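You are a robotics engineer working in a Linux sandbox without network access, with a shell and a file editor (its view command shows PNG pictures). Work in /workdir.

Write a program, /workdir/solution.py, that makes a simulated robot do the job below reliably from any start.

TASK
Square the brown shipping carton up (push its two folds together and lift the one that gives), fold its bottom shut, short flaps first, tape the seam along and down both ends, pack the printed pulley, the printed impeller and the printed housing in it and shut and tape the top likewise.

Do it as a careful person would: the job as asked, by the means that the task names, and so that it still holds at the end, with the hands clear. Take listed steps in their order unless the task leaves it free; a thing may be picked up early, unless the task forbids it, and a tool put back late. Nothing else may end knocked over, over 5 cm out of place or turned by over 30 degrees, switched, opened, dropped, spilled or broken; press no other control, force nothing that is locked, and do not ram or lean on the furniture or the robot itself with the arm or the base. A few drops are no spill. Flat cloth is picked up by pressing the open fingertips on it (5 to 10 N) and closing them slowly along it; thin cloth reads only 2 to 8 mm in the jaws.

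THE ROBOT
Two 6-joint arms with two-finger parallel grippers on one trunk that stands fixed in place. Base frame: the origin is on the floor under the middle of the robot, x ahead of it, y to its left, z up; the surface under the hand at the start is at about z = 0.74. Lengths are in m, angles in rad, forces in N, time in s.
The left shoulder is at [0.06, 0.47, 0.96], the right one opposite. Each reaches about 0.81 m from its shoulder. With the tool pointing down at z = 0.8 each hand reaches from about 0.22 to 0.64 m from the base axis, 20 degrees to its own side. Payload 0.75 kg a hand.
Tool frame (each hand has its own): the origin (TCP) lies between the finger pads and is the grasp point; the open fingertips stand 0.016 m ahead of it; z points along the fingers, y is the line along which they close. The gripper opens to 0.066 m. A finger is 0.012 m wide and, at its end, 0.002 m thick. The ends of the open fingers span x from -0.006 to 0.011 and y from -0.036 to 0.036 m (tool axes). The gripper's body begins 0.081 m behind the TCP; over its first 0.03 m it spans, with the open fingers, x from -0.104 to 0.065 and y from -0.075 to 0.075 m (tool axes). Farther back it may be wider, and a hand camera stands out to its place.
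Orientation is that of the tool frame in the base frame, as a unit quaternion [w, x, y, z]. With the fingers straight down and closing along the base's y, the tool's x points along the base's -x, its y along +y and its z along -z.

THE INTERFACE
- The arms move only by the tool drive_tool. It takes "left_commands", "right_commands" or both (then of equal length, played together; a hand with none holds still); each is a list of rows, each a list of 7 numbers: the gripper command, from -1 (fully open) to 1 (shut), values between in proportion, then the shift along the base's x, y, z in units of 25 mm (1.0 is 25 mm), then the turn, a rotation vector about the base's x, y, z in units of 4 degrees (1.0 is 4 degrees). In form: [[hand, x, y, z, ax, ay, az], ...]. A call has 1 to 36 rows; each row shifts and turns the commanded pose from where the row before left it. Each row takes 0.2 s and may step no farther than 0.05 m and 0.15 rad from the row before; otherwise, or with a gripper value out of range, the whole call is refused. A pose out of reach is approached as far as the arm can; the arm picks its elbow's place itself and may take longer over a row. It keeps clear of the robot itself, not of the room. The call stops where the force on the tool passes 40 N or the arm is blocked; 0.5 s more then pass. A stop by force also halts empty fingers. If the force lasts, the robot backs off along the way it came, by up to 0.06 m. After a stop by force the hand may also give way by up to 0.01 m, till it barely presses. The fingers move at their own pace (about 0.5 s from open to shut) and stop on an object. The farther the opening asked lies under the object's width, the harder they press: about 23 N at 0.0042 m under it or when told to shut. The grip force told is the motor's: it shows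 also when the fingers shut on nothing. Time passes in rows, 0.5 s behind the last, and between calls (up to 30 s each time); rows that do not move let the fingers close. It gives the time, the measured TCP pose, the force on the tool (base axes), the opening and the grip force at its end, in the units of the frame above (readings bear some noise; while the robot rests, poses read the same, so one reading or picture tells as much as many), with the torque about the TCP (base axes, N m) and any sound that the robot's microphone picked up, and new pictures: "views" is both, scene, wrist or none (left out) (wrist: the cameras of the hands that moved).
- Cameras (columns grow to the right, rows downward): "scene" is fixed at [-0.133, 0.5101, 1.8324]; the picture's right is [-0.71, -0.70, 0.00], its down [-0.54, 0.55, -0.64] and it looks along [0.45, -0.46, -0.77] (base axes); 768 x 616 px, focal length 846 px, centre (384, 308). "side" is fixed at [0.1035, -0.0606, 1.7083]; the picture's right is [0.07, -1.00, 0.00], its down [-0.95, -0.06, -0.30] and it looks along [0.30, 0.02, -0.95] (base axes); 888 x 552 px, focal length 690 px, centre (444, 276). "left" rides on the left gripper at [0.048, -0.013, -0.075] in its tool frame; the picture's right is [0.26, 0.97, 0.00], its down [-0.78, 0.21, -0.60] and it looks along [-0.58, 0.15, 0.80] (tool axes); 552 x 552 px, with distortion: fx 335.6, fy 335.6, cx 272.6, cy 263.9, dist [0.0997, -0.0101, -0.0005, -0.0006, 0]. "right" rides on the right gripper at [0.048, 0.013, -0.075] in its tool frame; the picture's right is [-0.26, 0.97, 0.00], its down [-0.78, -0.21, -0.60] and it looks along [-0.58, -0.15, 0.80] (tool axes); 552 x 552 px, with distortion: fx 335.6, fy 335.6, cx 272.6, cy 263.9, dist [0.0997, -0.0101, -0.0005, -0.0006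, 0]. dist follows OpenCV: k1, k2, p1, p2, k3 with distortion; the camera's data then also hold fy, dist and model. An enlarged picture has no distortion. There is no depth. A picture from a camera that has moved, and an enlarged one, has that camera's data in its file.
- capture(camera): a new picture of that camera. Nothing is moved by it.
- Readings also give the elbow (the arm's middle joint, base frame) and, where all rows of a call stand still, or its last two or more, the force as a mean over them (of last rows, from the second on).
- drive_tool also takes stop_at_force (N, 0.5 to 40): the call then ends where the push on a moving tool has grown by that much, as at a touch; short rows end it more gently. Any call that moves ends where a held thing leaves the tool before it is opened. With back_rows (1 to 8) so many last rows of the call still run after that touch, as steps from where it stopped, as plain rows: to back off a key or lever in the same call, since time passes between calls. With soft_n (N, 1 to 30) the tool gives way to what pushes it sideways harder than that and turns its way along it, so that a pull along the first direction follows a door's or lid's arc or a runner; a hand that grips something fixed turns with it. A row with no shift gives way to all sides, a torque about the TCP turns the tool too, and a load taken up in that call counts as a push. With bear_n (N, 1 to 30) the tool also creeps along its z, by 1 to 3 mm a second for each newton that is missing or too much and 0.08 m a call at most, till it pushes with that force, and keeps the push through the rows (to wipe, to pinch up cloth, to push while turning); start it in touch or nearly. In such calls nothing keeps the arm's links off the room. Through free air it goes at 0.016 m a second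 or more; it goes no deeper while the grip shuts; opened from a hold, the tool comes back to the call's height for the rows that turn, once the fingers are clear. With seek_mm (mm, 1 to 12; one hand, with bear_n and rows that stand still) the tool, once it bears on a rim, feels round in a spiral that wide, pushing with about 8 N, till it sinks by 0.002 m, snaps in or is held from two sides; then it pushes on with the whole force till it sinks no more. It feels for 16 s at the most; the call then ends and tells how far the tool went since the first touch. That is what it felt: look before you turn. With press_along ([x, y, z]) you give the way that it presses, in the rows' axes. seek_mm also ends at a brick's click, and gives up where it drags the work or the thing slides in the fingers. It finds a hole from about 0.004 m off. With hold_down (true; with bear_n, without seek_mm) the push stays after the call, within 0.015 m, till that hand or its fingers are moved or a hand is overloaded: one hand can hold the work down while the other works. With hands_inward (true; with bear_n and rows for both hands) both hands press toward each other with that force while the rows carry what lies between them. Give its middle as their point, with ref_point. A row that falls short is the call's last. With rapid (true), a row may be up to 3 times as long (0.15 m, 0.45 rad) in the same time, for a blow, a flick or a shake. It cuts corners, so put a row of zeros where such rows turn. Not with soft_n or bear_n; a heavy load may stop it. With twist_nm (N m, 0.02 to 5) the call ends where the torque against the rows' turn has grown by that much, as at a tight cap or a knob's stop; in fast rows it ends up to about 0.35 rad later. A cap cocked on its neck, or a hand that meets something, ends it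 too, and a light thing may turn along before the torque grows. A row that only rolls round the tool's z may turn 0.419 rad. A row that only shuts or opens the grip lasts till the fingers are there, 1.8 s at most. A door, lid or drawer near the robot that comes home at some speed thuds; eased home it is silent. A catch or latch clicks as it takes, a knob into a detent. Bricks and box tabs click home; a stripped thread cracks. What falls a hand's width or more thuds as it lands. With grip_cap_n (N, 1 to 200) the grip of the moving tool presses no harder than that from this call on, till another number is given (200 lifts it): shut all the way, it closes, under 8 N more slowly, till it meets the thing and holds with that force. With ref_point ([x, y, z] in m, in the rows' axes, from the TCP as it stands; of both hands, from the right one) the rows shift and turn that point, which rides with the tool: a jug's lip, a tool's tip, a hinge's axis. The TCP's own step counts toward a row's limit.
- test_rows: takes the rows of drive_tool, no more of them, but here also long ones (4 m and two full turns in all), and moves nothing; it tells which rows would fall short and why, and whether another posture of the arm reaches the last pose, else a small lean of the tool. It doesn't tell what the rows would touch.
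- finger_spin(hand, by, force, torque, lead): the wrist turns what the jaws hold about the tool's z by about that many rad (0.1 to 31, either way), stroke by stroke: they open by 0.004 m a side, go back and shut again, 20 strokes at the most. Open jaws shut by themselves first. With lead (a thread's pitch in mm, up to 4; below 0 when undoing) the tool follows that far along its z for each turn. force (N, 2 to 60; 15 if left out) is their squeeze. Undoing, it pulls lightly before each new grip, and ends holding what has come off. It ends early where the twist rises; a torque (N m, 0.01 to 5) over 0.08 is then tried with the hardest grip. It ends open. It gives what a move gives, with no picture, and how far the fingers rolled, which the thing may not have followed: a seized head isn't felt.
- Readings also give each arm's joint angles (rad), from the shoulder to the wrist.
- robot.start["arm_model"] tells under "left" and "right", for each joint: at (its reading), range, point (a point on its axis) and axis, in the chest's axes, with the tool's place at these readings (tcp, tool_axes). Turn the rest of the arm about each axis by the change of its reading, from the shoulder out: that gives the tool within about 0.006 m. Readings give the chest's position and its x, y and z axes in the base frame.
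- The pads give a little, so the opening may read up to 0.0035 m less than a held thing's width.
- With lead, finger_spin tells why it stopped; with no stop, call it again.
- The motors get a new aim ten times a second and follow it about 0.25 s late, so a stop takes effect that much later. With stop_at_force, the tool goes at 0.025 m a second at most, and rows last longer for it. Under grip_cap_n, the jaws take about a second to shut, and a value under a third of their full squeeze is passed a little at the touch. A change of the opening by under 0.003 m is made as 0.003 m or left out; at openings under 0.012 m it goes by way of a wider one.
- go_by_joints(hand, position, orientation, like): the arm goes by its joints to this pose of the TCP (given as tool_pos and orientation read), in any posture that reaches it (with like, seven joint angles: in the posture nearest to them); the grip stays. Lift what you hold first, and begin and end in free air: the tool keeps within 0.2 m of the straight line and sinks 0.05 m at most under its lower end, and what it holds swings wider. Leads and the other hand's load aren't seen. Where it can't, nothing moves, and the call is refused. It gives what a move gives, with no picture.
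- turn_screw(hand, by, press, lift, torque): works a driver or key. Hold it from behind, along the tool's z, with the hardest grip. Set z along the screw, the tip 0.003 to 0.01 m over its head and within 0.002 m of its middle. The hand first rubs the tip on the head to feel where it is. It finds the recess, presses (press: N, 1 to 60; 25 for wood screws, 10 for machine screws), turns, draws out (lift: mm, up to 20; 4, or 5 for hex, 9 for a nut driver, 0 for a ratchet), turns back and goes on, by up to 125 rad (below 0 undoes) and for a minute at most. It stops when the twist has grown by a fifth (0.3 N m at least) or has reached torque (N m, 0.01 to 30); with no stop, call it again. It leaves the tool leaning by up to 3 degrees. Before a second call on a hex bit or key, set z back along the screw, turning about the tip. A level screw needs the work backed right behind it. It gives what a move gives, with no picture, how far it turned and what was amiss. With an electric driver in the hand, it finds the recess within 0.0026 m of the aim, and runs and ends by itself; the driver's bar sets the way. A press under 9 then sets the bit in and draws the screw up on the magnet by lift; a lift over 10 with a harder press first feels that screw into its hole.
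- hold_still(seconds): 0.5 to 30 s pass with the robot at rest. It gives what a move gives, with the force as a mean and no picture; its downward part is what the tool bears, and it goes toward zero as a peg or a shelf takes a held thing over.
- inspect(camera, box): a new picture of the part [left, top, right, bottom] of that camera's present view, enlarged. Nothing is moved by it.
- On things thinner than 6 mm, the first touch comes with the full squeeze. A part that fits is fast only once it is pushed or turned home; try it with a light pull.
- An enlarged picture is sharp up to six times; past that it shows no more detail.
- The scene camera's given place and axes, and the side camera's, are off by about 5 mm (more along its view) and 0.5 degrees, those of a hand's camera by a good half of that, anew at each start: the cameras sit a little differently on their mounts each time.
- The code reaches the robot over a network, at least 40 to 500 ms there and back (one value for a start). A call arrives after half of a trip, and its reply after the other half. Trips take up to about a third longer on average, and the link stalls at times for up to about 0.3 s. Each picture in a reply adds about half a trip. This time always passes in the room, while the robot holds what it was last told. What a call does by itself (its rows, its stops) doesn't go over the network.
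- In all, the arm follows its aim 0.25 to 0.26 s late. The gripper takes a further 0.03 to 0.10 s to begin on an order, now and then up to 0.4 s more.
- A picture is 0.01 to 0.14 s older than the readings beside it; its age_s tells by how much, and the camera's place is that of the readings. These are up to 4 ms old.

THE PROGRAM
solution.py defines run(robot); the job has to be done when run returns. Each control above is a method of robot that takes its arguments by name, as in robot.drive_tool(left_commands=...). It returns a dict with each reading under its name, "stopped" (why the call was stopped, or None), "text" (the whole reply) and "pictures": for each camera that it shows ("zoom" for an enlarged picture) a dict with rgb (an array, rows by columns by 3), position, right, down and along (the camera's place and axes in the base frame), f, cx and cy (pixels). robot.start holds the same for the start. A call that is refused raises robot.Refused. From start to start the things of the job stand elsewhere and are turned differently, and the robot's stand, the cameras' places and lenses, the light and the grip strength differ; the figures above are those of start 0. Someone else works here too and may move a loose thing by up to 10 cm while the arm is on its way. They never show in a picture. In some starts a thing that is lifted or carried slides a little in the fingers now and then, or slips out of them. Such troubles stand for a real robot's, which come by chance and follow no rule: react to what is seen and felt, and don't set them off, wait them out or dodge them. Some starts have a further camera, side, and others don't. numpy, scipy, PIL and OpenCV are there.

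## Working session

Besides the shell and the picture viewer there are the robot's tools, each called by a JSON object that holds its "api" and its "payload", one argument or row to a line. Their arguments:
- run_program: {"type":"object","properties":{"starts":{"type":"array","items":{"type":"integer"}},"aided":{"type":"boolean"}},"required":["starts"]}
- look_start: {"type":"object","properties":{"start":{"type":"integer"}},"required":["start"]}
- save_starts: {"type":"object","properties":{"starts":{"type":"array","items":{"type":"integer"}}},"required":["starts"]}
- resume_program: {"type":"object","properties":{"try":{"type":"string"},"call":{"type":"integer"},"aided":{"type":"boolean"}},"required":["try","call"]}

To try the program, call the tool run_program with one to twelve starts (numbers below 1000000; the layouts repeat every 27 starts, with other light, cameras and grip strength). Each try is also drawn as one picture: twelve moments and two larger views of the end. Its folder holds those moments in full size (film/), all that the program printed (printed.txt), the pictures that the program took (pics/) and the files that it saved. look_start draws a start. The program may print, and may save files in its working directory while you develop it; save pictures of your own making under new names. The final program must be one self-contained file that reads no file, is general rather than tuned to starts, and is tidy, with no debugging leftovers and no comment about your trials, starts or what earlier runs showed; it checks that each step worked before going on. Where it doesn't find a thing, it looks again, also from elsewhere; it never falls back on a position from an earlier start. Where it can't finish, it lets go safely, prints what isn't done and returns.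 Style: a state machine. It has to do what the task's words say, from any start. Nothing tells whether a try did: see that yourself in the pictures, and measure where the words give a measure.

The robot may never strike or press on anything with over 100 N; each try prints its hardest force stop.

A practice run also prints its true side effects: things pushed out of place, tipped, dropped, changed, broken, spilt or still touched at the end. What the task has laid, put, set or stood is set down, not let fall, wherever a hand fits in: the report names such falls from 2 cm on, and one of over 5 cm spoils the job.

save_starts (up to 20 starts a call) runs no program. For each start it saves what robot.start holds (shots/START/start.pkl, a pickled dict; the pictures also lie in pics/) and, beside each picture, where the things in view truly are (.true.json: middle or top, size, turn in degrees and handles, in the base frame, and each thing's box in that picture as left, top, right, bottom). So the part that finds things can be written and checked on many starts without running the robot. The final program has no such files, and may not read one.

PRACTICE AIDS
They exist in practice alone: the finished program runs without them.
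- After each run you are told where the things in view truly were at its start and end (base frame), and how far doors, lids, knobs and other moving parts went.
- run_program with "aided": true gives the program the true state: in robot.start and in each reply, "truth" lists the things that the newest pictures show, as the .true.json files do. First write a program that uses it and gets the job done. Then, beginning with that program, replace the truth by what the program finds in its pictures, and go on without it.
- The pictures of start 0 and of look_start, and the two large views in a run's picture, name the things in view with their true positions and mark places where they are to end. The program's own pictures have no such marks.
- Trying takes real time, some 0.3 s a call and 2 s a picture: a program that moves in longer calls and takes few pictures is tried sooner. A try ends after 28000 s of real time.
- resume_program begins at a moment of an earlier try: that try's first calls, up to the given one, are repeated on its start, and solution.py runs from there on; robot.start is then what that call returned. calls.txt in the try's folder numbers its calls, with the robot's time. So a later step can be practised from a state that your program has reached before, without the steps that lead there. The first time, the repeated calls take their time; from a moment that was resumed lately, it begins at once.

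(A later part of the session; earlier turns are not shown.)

View /tmp/o.png

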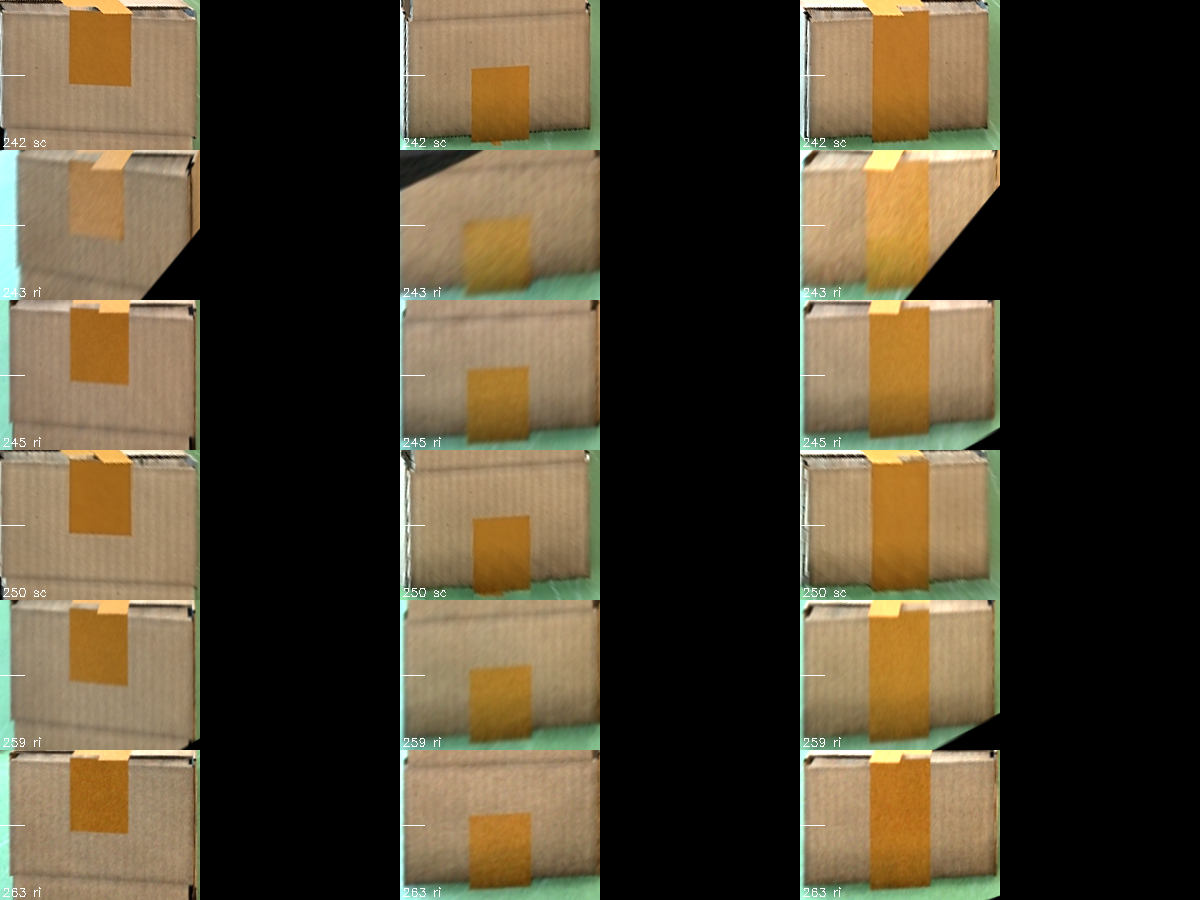

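```bash
cd /workdir && wc -l src/*.py
```

```text
   189 src/10_geo.py
   255 src/20_arms.py
   250 src/30_cams.py
   102 src/40_carton.py
   276 src/50_sight.py
    71 src/60_ground.py
  1007 src/70_job.py
  2150 total
```

```bash
cd /workdir && sed -n 1,260p src/70_job.py
```

```text
# --------------------------------------------------------------------- job

NO_PUSH = {hand: np.zeros(3) for hand in HANDS}
GAPS = {"pulley": (0.02, 0.058), "impeller": (0.02, 0.058), "housing": (0.028, 0.054), "gun": (0.016, 0.028)}
SLOTS = {"pulley": (-0.027, -0.036), "housing": (0.027, -0.032), "impeller": (-0.008, 0.036)}  # along and across
FLOOR = TABLE + 2 * CARD
ROLLER, TEETH, ROLLER_RADIUS = vec(0.142, -0.051, 0.028), vec(0.1295, -0.0255, 0.028), 0.012
AT_WALL = LONG / 2 + CARD + ROLLER_RADIUS  # from the carton's middle to the roller on an end wall
NEAR_LEAN = 56
ASIDE, NEAR_ASIDE = 0.003, 0.0115  # the gun's weight draws the roller to the right, the more so the more it leans
GUN_WEIGHT, GUN_MIDDLE = 3.5, vec(0.02, -0.005, 0.025)
GRIP_FIRM, GRIP_STIFFNESS = 0.22, 3.7  # beyond this torque the gun turns about the fingers' length, by N m a rad
GUN_ALOFT = Pose(vec(0.4, -0.42, 1.04), axes(-EZ, x=-EY))
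SHUT_ANGLE = 63  # long flaps that are let go spring back farther than this
MOST_VISITS = 9


def flap_axes(out, angle):
    """Along a flap from its crease, and the normal of its outer face."""
    c, s = math.cos(rad(angle)), math.sin(rad(angle))
    return EZ * c - out * s, out * c + EZ * s


def stations(first, last, step):
    return np.linspace(first, last, max(math.ceil(abs(last - first) / step), 1) + 1)


class Job:
    """The state machine. A state is a method that gives the name of the next state, or None to choose anew."""

    def __init__(self, robot):
        self.robot, self.arms = robot, Arms(robot, self.crowding)
        self.fixed = [name for name in robot.start["pictures"] if name not in HANDS]
        self.mounts, self.lookout = {}, {hand: [forward(hand, PARK)] for hand in HANDS}
        self.carton = self.expected = self.ground = self.gun = self.home = self.hold = self.seam = None
        self.edge, self.middle, self.shelf, self.aside, self.drift = 0.0, 0.39, 0.36, 0.0, np.zeros(3)
        self.parts, self.held, self.packed, self.astray, self.visits = {}, {}, set(), set(), Counter()

    def run(self, state="calibrate"):
        while state != "done":
            self.visits[state, len(self.taped)] += 1
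            if state != "choose" and self.visits[state, len(self.taped)] > MOST_VISITS or self.visits["trouble"] > 25:
                return self.give_up(state)
            try:
                state = getattr(self, state)() or "choose"
            except (Trouble, self.robot.Refused) as trouble:
                print("%s: %s" % (state, trouble))
                self.visits["trouble"] += 1
                self.back_off()
                state = "choose" if self.ground else state

    @property
    def taped(self):
        return self.carton.taped if self.carton else ()

    @property
    def end(self):
        """The end of the carton that is to be shut next."""
        return TOP if BOTTOM in self.taped else BOTTOM

    def choose(self):
        """Looks at the carton and picks the step that its state calls for."""
        if "gun" in self.held.values():
            return "lay_gun" if self.hold is HANGING else "return_gun"
        if self.astray:
            return "seek"
        if np.greater(self.gun.apart(self.home), (0.035, 0.4)).any():
            return "fetch_gun"
        self.see_carton()
        carton = self.carton
        if TOP in self.taped:
            return "finish"
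        if self.in_the_way():
            return "clear"
        if carton.rest in LONG_WALLS and carton.square < 60:
            return "lay" if carton.square < 10 and self.lies_amiss() else "square_up"
        if carton.rest != self.end:
            return "roll"
        if self.stands_amiss():
            return "roll" if min(carton.upper(LONG_WALLS)) > 30 and abs(self.misfit()[0]) < 0.7 else "turn"
        if self.to_pack():
            return "spread" if max(carton.upper(LONG_WALLS)) > -35 else "pack"
        if min(carton.upper(LONG_WALLS)) > SHUT_ANGLE:
            return "hold_shut"
        return "fold_short" if min(carton.upper(SHORT_WALLS)) < LEVEL_ANGLE else "fold_long"

    def finish(self):
        self.arms.swing({hand: PARK for hand in HANDS})
        print("The carton is packed and taped shut.")
        return "done"

    def give_up(self, state):
        try:
            if "gun" in self.held.values():
                getattr(self, self.choose())()
            for hand in list(self.held):
                self.put_aside(hand)
            self.arms.swing({hand: PARK for hand in HANDS})
        except (Trouble, self.robot.Refused) as trouble:
            print("Letting go: %s" % trouble)
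        steps = {"taping the bottom": BOTTOM in self.taped, **{"packing the " + name: name in self.packed for name in PARTS},
                 "taping the top": TOP in self.taped}
        print("Stuck at %s. Not done: %s." % (state, ", ".join(step for step, done in steps.items() if not done)))

    def back_off(self):
        """After trouble: lets go of the carton, notes what is still in the hands and lifts them clear."""
        arms = self.arms
        for hand in sorted(HANDS, key=lambda hand: hand not in self.held):
            if not self.holds(hand):
                self.lose(hand)
            back = arms.pose(hand) - arms.pose(hand).R[:, 2] * 0.03
            high = back + EZ * np.clip(1.0 - back.p[2], 0, 0.15)
            moves = [lambda: arms.press({hand: np.zeros(3)}),
                     lambda: hand in self.held or arms.set_grip({hand: opening(arms.gap(hand) + 0.015)}, grip_cap_n=200),
                     lambda: arms.move({hand: back}, step=0.015), lambda: arms.move({hand: high}, step=0.025),
                     lambda: arms.anchor(hand, arms.aim[hand])]
            for move in moves:
                try:
                    move()
                except (Trouble, self.robot.Refused):
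                    continue

    def lose(self, hand):
        """The hand is empty; what it had is taken to lie under it until it is seen."""
        self.arms.unload(hand)
        name, under = self.held.pop(hand, None), placed(*self.arms.pose(hand).p[:2], 0)
        if name == "gun":
            self.gun = under
        elif name:
            self.parts[name] = under, False
        self.astray |= {name} - {None}

    # ---- looking

    def pictures(self, hands=HANDS, fixed=True):
        names = [*hands, *self.fixed * fixed]
        views = [View(name, self.robot.capture(camera=name)["pictures"][name], self.arms, self.edge) for name in names]
        return [view.correct(self.arms, self.mounts) for view in views]

    def withdraw(self, hands=HANDS, choice=0):
        """The hands go up to where they look at the middle of the table."""
        self.arms.grip.update({hand: OPEN for hand in hands if hand not in self.held})
        self.arms.swing({hand: self.lookout[hand][choice % len(self.lookout[hand])] for hand in hands})

    def peer(self, hand, target, choice=0, fixed=True):
        """Pictures of a place on the table with the hand's camera over it."""
        poses = [peering(hand, vec(*target[:2], TABLE), azimuth, dip, 0.4) for dip in (69, 55) for azimuth in range(0, 360, 45)]
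        poses = [pose for pose in poses if self.arms.ease(hand, [pose]) > 0.1 and pose.p[1] * SIDE[hand] > 0.05]
        if poses:
            poses.sort(key=lambda pose: np.abs(inverse(hand, pose)[3:] - PARK[3:]).sum())
            self.arms.grip[hand] = OPEN
            self.arms.swing({hand: poses[choice % len(poses)]})
        return self.pictures([hand], fixed)

    def sweep(self, hands=HANDS, choice=0):
        """Pictures of the table from above, half by half."""
        views = []
        for hand in hands:
            for y in (0.1, 0.3, 0.5):
                views += self.peer(hand, vec(0.42, y * SIDE[hand]), choice, False)
            self.withdraw([hand])
        return views + self.pictures(hands)

    def calibrate(self):
        arms, views = self.arms, []
        shift = np.radians([3, -2, 2, 8, -5, 15]) * (self.visits["calibrate", 0] - 1)
        for k in range(len(SURVEY)):
            arms.swing({"left": SURVEY[k - 3] + shift, "right": SURVEY[k] + shift}, rest=1, views="wrist")
            views += [View(hand, arms.reading["pictures"][hand], arms) for hand in HANDS]
        arms.swing({hand: PARK for hand in HANDS})
        for hand in HANDS:
            arms.anchor(hand, PARK)
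        views += self.pictures(())
        calibration = Calibration(views)
        if not calibration.run():
            raise Trouble("the cameras' pictures of the table do not agree")
        self.mounts, self.edge = calibration.mounts, table_edge(views)
        cameras = [view.pose.p for view in views[-len(self.fixed):]]
        for hand in HANDS:
            arms.set_errors(hand, calibration.zero[hand], calibration.stand[hand])
            self.lookout[hand] = lookouts(arms, hand, vec(self.middle, 0, 0.82), cameras)
        return "survey"

    def survey(self):
        """Finds all things and the free room, and settles where the work is done."""
        views = self.pictures(()) + self.sweep(choice=self.visits["survey", 0] - 1)
        self.gun = self.home = find_gun(views)
        self.carton = find_flat_carton(views)
        self.parts = {name: self.gun and self.spot(views, name) for name in PARTS}
        for name, found in {"tape gun": self.gun, "carton": self.carton, **self.parts}.items():
            if found is None:
                raise Trouble("the %s is not seen" % name)
        self.ground = Ground(views, self.edge, self.solids())
        self.middle = float(np.clip(self.ground.depth - 0.19, 0.375, 0.395))
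        self.shelf = max(0.34, self.flat_place()[1] + 0.375)

    def see_carton(self):
        for choice in range(3):
            self.withdraw(choice=3 * choice)
            views = self.pictures()
            carton = find_carton(views, [guess for guess in (self.expected, self.carton) if guess], choice > 0)
            if carton:
                self.carton, self.expected = carton, None
                for name in set(PARTS) - self.packed - set(self.held.values()):
                    was = self.parts[name][0]
                    if is_gone(views, PARTS[name], was):
                        self.parts[name] = self.spot(views, name, around(was.p, 0.13)) or self.parts[name]
                return
        raise Trouble("the carton is not seen")

    def confirm_carton(self):
        """With the hands about to touch it, makes sure that the carton is still where it was seen."""
        carton = follow_carton(self.pictures(()), self.carton)
        if carton.apart(self.carton) > 0.012:
            self.carton = carton
            raise Trouble("the carton has been moved")

    def seek(self):
        """Looks for what has slipped from the fingers."""
        for name in sorted(self.astray):
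            if name == "gun":
                self.seek_gun()
            else:
                self.seek_part(name)
            self.astray.remove(name)

    def solids(self, but=None):
        solids = [] if but == "carton" else list(self.carton.panels())
        solids += [] if but == "gun" else solids_of(GUN, self.gun) + [self.gun @ GUN_FRAME]
        for name in set(PARTS) - self.packed - {but}:
            solids += solids_of(PARTS[name], self.parts[name][0])
        return solids

    def heights(self, but=None):
        return stamp(self.ground.heights, self.solids(but))

    def crowding(self, hand):
        """A measure of how near a pose brings the hand and its load to things, and to the other hand at its pose."""
        heights = self.heights(self.held.get(hand)) if self.ground else BARE
        heights = stamp(heights, self.expected.panels() if self.expected else [])
        body = HAND_BODY
        if self.held.get(hand) == "gun":
            body = np.concatenate([body, self.hold.inverse() @ GUN_FRAME])

        def measure(pose, other):
            points = pose @ body
            room = min(clearance(heights, points), points[:, 2].min() - TABLE, cdist(points, other @ HAND_BODY).min() - 0.025)
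            return max(0.035 - room, 0)

        return measure

    def alone(self, hand, goal):
        """One hand swings to its goal while the other gets out of the way."""
        self.arms.swing({hand: goal, OTHER[hand]: PARK})

    # ---- the parts

    def spot(self, views, name, grid=WORKTOP):
        """Finds a part on the table, away from the tape gun and from all that is no part of the job."""
        gun = solids_of(GUN, self.gun) + [self.gun @ GUN_FRAME]
```

```bash
cd /workdir && sed -n 260,660p src/70_job.py
```

```text
        gun = solids_of(GUN, self.gun) + [self.gun @ GUN_FRAME]
        return find_part(views, name, stamp(self.ground.heights if self.ground else BARE, gun), grid)

    def holds(self, hand):
        low, high = GAPS.get(self.held.get(hand), (1, 0))
        return low < self.arms.gap(hand) < high

    def check_hold(self, hand):
        if not self.holds(hand):
            raise Trouble("the %s is not in the %s hand" % (self.held[hand], hand))

    def in_the_way(self):
        if self.to_pack():
            names = [name for name in self.to_pack() if not self.packing_grips(name)]
        else:
            names = [name for name in set(PARTS) - self.packed if self.parts[name][0].p[1] < self.shelf - 0.02]
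        return list(self.held.values()) or sorted(names, key=lambda name: -self.parts[name][0].p[1])

    def to_pack(self):
        return [name for name in PARTS if name not in self.packed] if self.end == self.carton.rest == TOP else []

    def packing_grips(self, name):
        return grips(self.arms, "left", *self.parts[name], [70])

    def seek_part(self, name):
        """Looks for a part that is not where it was: in the carton, then all over the table."""
        if self.to_pack() and self.is_inside(name):
            return self.packed.add(name)
        self.withdraw()
        for choice in range(2):
            found = self.spot(self.sweep(choice=choice), name)
            if found:
                self.parts[name] = found
                return None
        raise Trouble("the %s is not seen" % name)

    def pick(self, hand, name, choices):
        """Takes a part by the best of the grips that choices() gives. Gives the part's pose in the hand, or None."""
        arms = self.arms
        arms.grip[hand] = OPEN
        for _ in range(4):
            grip = roomiest(arms, hand, choices(), self.heights(name))
            if grip is None:
                return None
            self.alone(hand, grip + EZ * 0.09)
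            arms.move({hand: grip + EZ * 0.05})
            was = self.parts[name][0]
            found = self.spot(self.pictures([hand]), name, around(was.p, 0.12))
            if found is None:
                arms.move({hand: grip + EZ * 0.12})
                return self.seek_part(name)
            self.parts[name] = found
            if norm(found[0].p - was.p) < 0.015 and (near := sorted(choices(), key=lambda pose: pose.apart(grip)[1])):
                if near[0].apart(grip)[1] < 0.3:
                    return self.close_on(hand, name, near[0])
            arms.move({hand: grip + EZ * 0.09})
        raise Trouble("the %s keeps moving" % name)

    def close_on(self, hand, name, grip):
        arms = self.arms
        arms.move({hand: grip + EZ * 0.035})
        arms.settle([hand])
        arms.move({hand: grip}, step=0.012)
        if arms.miss(hand)[2] > 0.004 and arms.reading[hand + "_ft_force"][2] > 15:
            raise Trouble("the fingers came down on something")
        arms.settle([hand], 0.004, 1)
        self.held[hand] = name
        arms.set_grip({hand: SHUT})
        self.check_hold(hand)
        self.hold = Pose(grip.p - EZ * GRIP_HEIGHT, placed(0, 0, bearing(np.cross(grip.R[:, 1], EZ))).R).inverse() @ grip
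        arms.move({hand: grip + EZ * 0.08}, step=0.025)
        self.check_hold(hand)
        return self.hold

    def release(self, hand, width=0.066):
        self.check_hold(hand)
        self.arms.set_grip({hand: opening(width)})
        return self.held.pop(hand)

    def put_aside(self, hand):
        """Sets the held part down: the left hand out of the carton's way, the right hand in the left's reach."""
        arms, name = self.arms, self.held[hand]
        heights = self.heights(name)
        wish = vec(0.35, self.shelf) if hand == "left" else vec(0.4, 0.1)
        room = cv2.distanceTransform((heights <= TABLE).astype(np.uint8), cv2.DIST_L2, 5) * WORKTOP.cell
        x, y = np.moveaxis(WORKTOP.xy, -1, 0)
        cost = np.linalg.norm(WORKTOP.xy - wish, axis=-1) + 10 * np.maximum(0.062 - room, 0)
        cost[(x < self.edge + 0.045) | (y < (self.shelf if hand == "left" else -0.02))] = math.inf
        for k in np.argsort(cost, axis=None)[:600:3]:
            parts = [placed(x.flat[k], y.flat[k], rad(angle)) for angle in range(0, 360, 15)]
            if name == "housing":
                parts = [part for part in parts if abs(part.R[1, 0]) > 0.9]
            parts = [part for part in parts if grips(arms, "left", part, False, [70]) and
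                     arms.ease(hand, [part @ self.hold + EZ * 0.08, part @ self.hold]) > 0.05]
            if parts:
                break
        else:
            raise Trouble("there is no room for the %s" % name)
        put = roomiest(arms, hand, [part @ self.hold for part in parts], heights)
        arms.swing({hand: put + EZ * 0.08})
        arms.move({hand: put + EZ * 0.02})
        arms.move({hand: put + EZ * 0.001}, step=0.008)
        self.release(hand)
        self.parts[name] = put @ self.hold.inverse(), name != "housing"
        arms.move({hand: put + EZ * 0.09}, step=0.03)
        self.parts[name] = self.spot(self.pictures([hand]), name, around(put.p, 0.08)) or self.parts[name]

    def clear(self):
        """Takes the parts out of the way of the carton and the hands."""
        for hand in list(self.held):
            self.put_aside(hand)
        for name in self.in_the_way():
            def choices(hand):
                tries = (grips(self.arms, hand, *self.parts[name], (90, 80, 70, 60, 50), skew) for skew in (0, 15, 30))
                return next(filter(None, tries), [])

            hand = "left" if choices("left") else "right"
            if self.pick(hand, name, lambda: choices(hand)) is None:
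                break
            self.put_aside(hand)
            if hand == "right":
                break

    def is_inside(self, name):
        """Looks down into the carton for a part."""
        self.arms.grip["left"] = OPEN
        for azimuth in (-90, -45):
            self.arms.swing({"left": peering("left", level(self.carton.pose.p) + EZ * FLOOR, azimuth, 74, 0.36)})
            found = find_part(self.pictures(["left"], False), name, BARE, around(self.carton.pose.p, 0.09), FLOOR)
            if found and (np.abs(self.carton.seam().inverse() @ found[0].p)[:2] < (LONG / 2, WIDE / 2)).all():
                self.parts[name] = found
                return True
        return False

    def slot(self, name):
        """The hand's poses over the middle of a lane in the carton, and at a free place in that lane."""
        def place(along, across):
            return level(self.carton.pose.p) + np.cross(left, EZ) * along + left * across

        def room(slot):
            return min([0.048] + [norm(level(self.parts[other][0].p) - place(*slot)) for other in self.packed])

        _, left = self.carton.hinge(self.carton.facing(LONG_WALLS)["left"])
        along, across = slot = max([SLOTS[name], *itertools.product((-0.027, 0.027, 0), (-0.034, 0.034))], key=room)
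        height = FLOOR + GRIP_HEIGHT + (0.003 if room(slot) > 0.043 else 0.033)  # with no room it goes on top
        return (Pose(place(ahead, across) + EZ * height, leaning(left * np.sign(across), 70)) for ahead in (0, along))

    def pack(self):
        """Lowers one part into the carton, the hand leaning so that its body passes between the flaps."""
        arms, name = self.arms, self.to_pack()[0]
        if self.pick("left", name, lambda: self.packing_grips(name)) is None:
            return
        middle, slot = self.slot(name)
        arms.shift({"left": EZ * 0.13})
        arms.swing({"left": middle + EZ * 0.21})
        self.confirm_carton()
        arms.move({"left": middle + EZ * 0.11}, step=0.03)
        arms.settle(["left"])
        arms.follow({"left": [middle + EZ * 0.055, slot + EZ * 0.04, slot]}, step=0.012)
        if arms.miss("left")[2] > 0.01:
            raise Trouble("the %s does not go down into the carton" % name)
        self.release("left", arms.gap("left") + 0.01)
        arms.follow({"left": [slot + EZ * 0.04, middle + EZ * 0.055, middle + EZ * 0.21]}, step=0.025)
        if not self.is_inside(name):
            raise Trouble("the %s is not seen in the carton" % name)
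        self.packed.add(name)

    # ---- erecting the carton

    def flat_place(self):
        """Where the flat carton's middle has to lie for the right hand to find room beside the tape gun."""
        gun = max(solid[:, 1].max() for solid in solids_of(GUN, self.gun))
        return vec(self.middle, max(-0.1, gun + 0.14 + (LONG + WIDE) / 2), 0)

    def lies_amiss(self):
        return norm(level(self.carton.pose.p) - self.flat_place()) > 0.025 or abs(wrap(self.carton.yaw - math.pi / 2)) > 0.14

    def lay(self):
        """Slides the flat carton under the fingertips until its folds face the hands."""
        arms, carton = self.arms, self.carton
        centre = level(carton.pose.p) + EZ * (TABLE + 0.018)
        angle, shift = np.clip(wrap(math.pi / 2 - carton.yaw), -0.8, 0.8), self.flat_place() - level(centre)

        def easiest(hand, offset, angle, shift):
            point = centre + heading(carton.yaw) * offset
            tools = [tip_at(point, leaning(heading(rad(azimuth)), dip))
                     for azimuth in -SIDE[hand] * np.arange(0, 121, 15) for dip in (80, 67, 54)]
            paths = [[tool.about(centre, EZ * angle * t) + shift * t for t in np.linspace(0, 1, 9)] for tool in tools]
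            return max(paths, key=lambda path: min(arms.ease(hand, [path[0] + EZ * 0.06] + path), 0.2) - 0.02 * SIDE[hand] * path[0].R[1, 2])

        def plans():
            yield {hand: easiest(hand, 0.11 * SIDE[hand], angle, shift) for hand in HANDS}
            room = self.ground.depth - 0.02 - carton.panels()[..., 0].max()
            for share, hand in itertools.product((1, 0.6, 0.3), HANDS):
                yield {hand: easiest(hand, 0, 0, np.minimum(shift, (room, 1, 1)) * share)}

        paths = next((plan for plan in plans() if min(map(arms.ease, plan, plan.values())) > 0.1), None)
        if paths is None:
            raise Trouble("the flat carton is out of reach")
        arms.swing({hand: paths[hand][0] + EZ * 0.06 if hand in paths else PARK for hand in HANDS})
        self.confirm_carton()
        arms.move({hand: path[0] + EZ * 0.015 for hand, path in paths.items()})
        arms.move({hand: path[0] for hand, path in paths.items()}, step=0.006)
        felt = arms.bear_down({hand: 6 + 4 / len(paths) for hand in paths})
        self.expected, *_ = (carton.moved(path[-1] @ path[0].inverse()) for path in paths.values())
        arms.follow({hand: [pose + felt[hand] for pose in path] for hand, path in paths.items()}, step=0.015, twist=0.06)
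        arms.press({hand: np.zeros(3) for hand in paths})
        arms.shift({hand: EZ * 0.07 for hand in paths}, step=0.025)

    def square_up(self):
        """Pushes the two folds together, lifts the right one, and folds the walls past square so that they stay."""
        arms, carton = self.arms, self.carton
        way = heading(carton.yaw)
        foot = level(carton.panels()[3 * WALLS.index(carton.rest)].mean(0)) - way * LONG / 2 + EZ * TABLE
        squeeze = 16 + 2 * min(self.visits["square_up", 0] - 1, 3)

        def folds(angle, gap=0.0):
            lean, lift = rad(min(angle, 82)), rad(max(angle - 82, 0))
            return (foot + way * (LONG * math.cos(lift) + CARD + gap) + EZ * (0.0013 + LONG * math.sin(lift)),
                    foot - way * ((WIDE + 0.003) * math.cos(lean) + gap) + EZ * (0.0018 + (WIDE + 0.003) * math.sin(lean)))

        def tools(angle, gap=0.0, rise=0.0):
            left, right = folds(angle, gap)
            thin = axes(slanted(-way, np.interp(angle, [82, 100], [47, 20])), x=-EX)
            broad = leaning(way, np.interp(angle, [15, 85, 135], [55, 40, 25]))
            return {"left": tip_at(left + felt["left"] + EZ * rise, thin),
                    "right": tip_at(right + felt["right"] + EZ * rise, broad, (-0.006, 0, 0))}

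        def fold(first, last, force, step=4):
            across = unit(np.subtract(*folds(last))) * force
            arms.follow({hand: [tools(angle)[hand] for angle in stations(first, last, step)[1:]] for hand in HANDS},
                        push={"left": -across if last > 82 else -way * min(force, 9) - EZ * 12, "right": across})

        start, felt = 2 if carton.square < 10 else carton.square, {hand: np.zeros(3) for hand in HANDS}
        arms.swing(tools(start, 0.012, 0.08))
        self.confirm_carton()
        arms.set_grip({"left": SHUT})
        arms.move(tools(start, 0.012, 0.012), step=0.025)
        arms.settle(HANDS)
        arms.move(tools(start, 0.012), step=0.004)
        grounded = HANDS if start == 2 else ["left"]
        felt.update(arms.bear_down({hand: 10 for hand in grounded}))
        arms.move(tools(start, 0.012, 0.0015), push=NO_PUSH)
        arms.move(tools(start, -0.003, 0.0015), step=0.004)
        arms.move({**tools(start, -0.003), "right": tools(start)["right"]},
                  push={"left": -EZ * 14, "right": -EZ * 6 * (start == 2)})
        if start == 2:
            arms.press({"left": -way * 9 - EZ * 14, "right": way * squeeze - EZ * 8})
            if arms.miss("left")[2] > 0.003:
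                raise Trouble("the left fingertips ride up on the fold")
            fold(2, 14, squeeze, 2)
        fold(max(start, 14), max(start, 35), 9)
        if abs((arms.miss("right") - arms.miss("left")) @ way) > 0.02:
            raise Trouble("the right fold did not come up")
        self.expected = carton.but(place=foot + way * LONG / 2, square=85)
        for first, last, force in ((max(start, 35), 80, 6), (80, 96, 7), (96, 112, 7), (112, 135, 8), (135, 110, 4), (110, 84, 1)):
            fold(first, last, force)
        arms.press(NO_PUSH)
        arms.move(tools(82, 0.03, 0.03), step=0.015)
        arms.shift({hand: EZ * 0.1 + way * 0.03 * SIDE[hand] for hand in HANDS})

    def roll(self):
        """Takes the carton between both hands and rolls it until the end to be shut is up, and sets it in place."""
        arms, carton = self.arms, self.carton
        up = carton.pose.R[:, 2] * self.end
        normals = {wall: carton.pose.R @ carton.wall(wall)[2] for wall in WALLS}
        wall = max(WALLS, key=lambda wall: normals[wall][1])
        left, half = unit(level(normals[wall])), (WIDE if wall in LONG_WALLS else LONG) / 2 + CARD
        if left[1] < 0.75:
            raise Trouble("no wall of the carton faces the hands")
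        over = up[2] < -0.5
        angle = -math.pi if over else math.copysign(math.pi / 2, -up[0]) * (carton.rest != self.end)
        start = placed(*carton.pose.p[:2], bearing(left) - math.pi / 2, carton.pose.p[2] + (-0.015 if over else 0.005))
        high = placed(self.middle, 0, 0, TABLE + 0.185)
        rolled = [Pose(high.p, turn(EY * t)) for t in stations(0, angle, 0.5)]
        motion = rolled[-1] @ start.inverse()
        motion += self.stance(carton.moved(motion))[1] - level(high.p)
        turned = carton.moved(motion)
        end = motion @ start + (turned.pose.p - motion @ carton.pose.p) - EZ * 0.002

        def tools(frame, gap=0.0, dip=10):
            dip *= abs(frame.R[2, 2])
            return {hand: tip_at(frame @ (EY * SIDE[hand] * (half + gap)),
                                 axes(slanted(-SIDE[hand] * frame.R[:, 1], dip), x=frame.R[:, 2] * (1 if over else -1)))
                    for hand in HANDS}

        arms.swing(tools(start + EZ * 0.13, 0.05))
        arms.move(tools(start, 0.025))
        self.confirm_carton()
        arms.move(tools(start), step=0.008)
        arms.press({hand: -left * 9 * SIDE[hand] for hand in HANDS})
        self.expected = turned
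        arms.move(tools(start + EZ * 0.05, dip=4), step=0.02)
        arms.move(tools(high, dip=0), step=0.02, push={hand: -EY * 9 * SIDE[hand] for hand in HANDS})
        arms.follow({hand: [tools(frame, dip=0)[hand] for frame in rolled] for hand in HANDS}, twist=0.1)
        arms.move(tools(end + EZ * 0.025), step=0.02)
        arms.move(tools(end), step=0.008)
        arms.press(NO_PUSH)
        arms.move(tools(end, 0.03), step=0.015)
        arms.move(tools(end + EZ * 0.14, 0.06, 20))

    def stance(self, carton):
        """The walls that have to face the hands for the next step, and the carton's place for it."""
        if self.end == TOP and len(self.packed) < len(PARTS):
            return LONG_WALLS, vec(self.middle, 0.07, 0)
        if min(carton.upper(SHORT_WALLS)) < LEVEL_ANGLE:
            return SHORT_WALLS, vec(self.middle, 0, 0)
        return LONG_WALLS, vec(0.39 if self.end == TOP else np.clip(self.edge + 0.08, 0.365, 0.38), -0.045, 0)

    def misfit(self):
        """The turn and the shift that would bring the carton into that stance."""
        walls, place = self.stance(self.carton)
        angle = wrap((math.pi / 2 if walls == SHORT_WALLS else 0) - self.carton.yaw, math.pi)
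        return angle, place - level(self.carton.pose.p)

    def stands_amiss(self):
        angle, shift = self.misfit()
        return abs(angle) > 0.14 or abs(shift[0]) > 0.018 or abs(shift[1]) > (0.035 if self.stance(self.carton)[1][1] >= 0 else 0.02)

    def turn(self):
        """Takes the carton by an open flap and slides it round."""
        arms, carton = self.arms, self.carton
        least, shift = self.misfit()
        heights, options = self.heights("carton"), []
        walls = [wall for wall in WALLS if abs(carton.flaps[wall, carton.rest]) < 70]
        angles = [least, least - math.copysign(math.pi, least)] if abs(least) > 1.2 else [least]
        for wall, angle, hand, tilt, flip in itertools.product(walls, angles, HANDS, (0, -0.5, 0.5), (1, -1)):
            root, out = carton.hinge(wall)
            flap = carton.flaps[wall, carton.rest]
            along, normal = flap_axes(out, flap)
            grip = Pose(root + along * 0.06, axes(turn(normal * tilt) @ -along, y=normal * flip))
            upright = np.cross(out, EZ) * rad(max(-15 - flap, 0))  # a spread flap is raised on the way
            path = [grip.about(root, upright * min(4 * t, 1)).about(carton.pose.p, EZ * angle * t) + shift * t
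                    for t in np.linspace(0, 1, 13)]
            path = [path[0] - path[0].R[:, 2] * 0.06, *path, path[-1] - path[-1].R[:, 2] * 0.06]
            if (margin := arms.ease(hand, path)) > 0.02:
                room = min(clearance(heights, pose @ HAND_BODY) for pose in path[1::4])
                options.append((min(margin, 0.3) + 10 * min(room, 0.04) - abs(flap) / 300 - 0.1 * abs(tilt), hand, angle, path))
        if not options:
            raise Trouble("no flap is within reach")
        _, hand, angle, path = max(options, key=lambda option: option[0])
        self.alone(hand, arms.above(hand, path[0], 0.04))
        self.confirm_carton()
        arms.grip[hand] = opening(0.04)
        arms.move({hand: path[0]})
        arms.move({hand: path[1]}, step=0.02)
        arms.set_grip({hand: SHUT})
        if arms.gap(hand) < 0.001:
            raise Trouble("the fingers have missed the flap")
        self.expected = carton.but(place=carton.pose.p + shift, yaw=carton.yaw + angle)
        arms.follow({hand: path[1:-1]}, step=0.02, twist=0.09)
        arms.set_grip({hand: OPEN})
        arms.move({hand: path[-1]}, step=0.025)

    # ---- the flaps

    def flaps(self, walls):
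        """For each hand the flap on its side: the middle of its crease, its wall's outward normal and its angle."""
        return {hand: (*self.carton.hinge(wall), self.carton.flaps[wall, self.carton.rest])
                for hand, wall in self.carton.facing(walls).items()}

    def reach(self, steps, gap, rise, grips):
        """Brings the fingers in from a gap away; steps(gap) gives a pose and a push for each hand."""
        def tools(gap):
            return {hand: pose for hand, (pose, _) in steps(gap).items()}

        arms, hover = self.arms, {hand: pose + EZ * rise for hand, pose in tools(gap).items()}
        arms.swing({hand: arms.above(hand, pose, 0.11 - rise) for hand, pose in hover.items()})
        self.confirm_carton()
        arms.move(hover)
        arms.grip.update(grips)
        arms.move(tools(0.013))
        arms.settle(HANDS)
        arms.move(tools(0), step=0.006)

    def bend(self, steps, first, last):
        """Leads the hands through flap angles; steps(angle) gives a pose and a push for each hand."""
        rows = [steps(angle) for angle in stations(first, last, 5)]
        self.arms.follow({hand: [row[hand][0] for row in rows] for hand in HANDS},
                         pushes={hand: [row[hand][1] for row in rows] for hand in HANDS})
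        if max(norm(self.arms.miss(hand)) for hand in HANDS) > 0.025:
            raise Trouble("a flap does not follow the fingers")

    def fold_short(self):
        """Folds both short flaps far into the carton with one finger each, so that they spring back to level."""
        def touch(hand, angle, gap, torque):
            root, out, _ = flaps[hand]
            lever, (along, normal) = np.interp(angle, [50, 90, 150], [0.062, 0.05, 0.046]), flap_axes(out, angle)
            R = axes(slanted(-out, np.interp(angle, [0, 60, 120, 155], [55, 69, 69, 80])), x=-np.cross(out, EZ) * SIDE[hand])
            pose = tip_at(root + along * lever + normal * (CARD / 2 + gap), R, (0, -0.034 * np.sign(R[:, 1] @ out), 0))
            return pose, -normal * torque / lever * np.interp(angle, [0, 50], [0.5, 1])

        def folding(angle, gap=0.0):
            return {hand: touch(hand, max(angle, flaps[hand][2]), gap, 0.33) for hand in HANDS}

        flaps = self.flaps(SHORT_WALLS)
        first = min(angle for *_, angle in flaps.values())
        self.reach(lambda gap: folding(first, gap), 0.05, 0.04, {hand: OPEN for hand in HANDS})
        self.expected = self.carton.but(flaps={(wall, self.carton.rest): 90 for wall in SHORT_WALLS})
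        self.bend(folding, first, 100)
        self.bend(folding, 100, 153)
```

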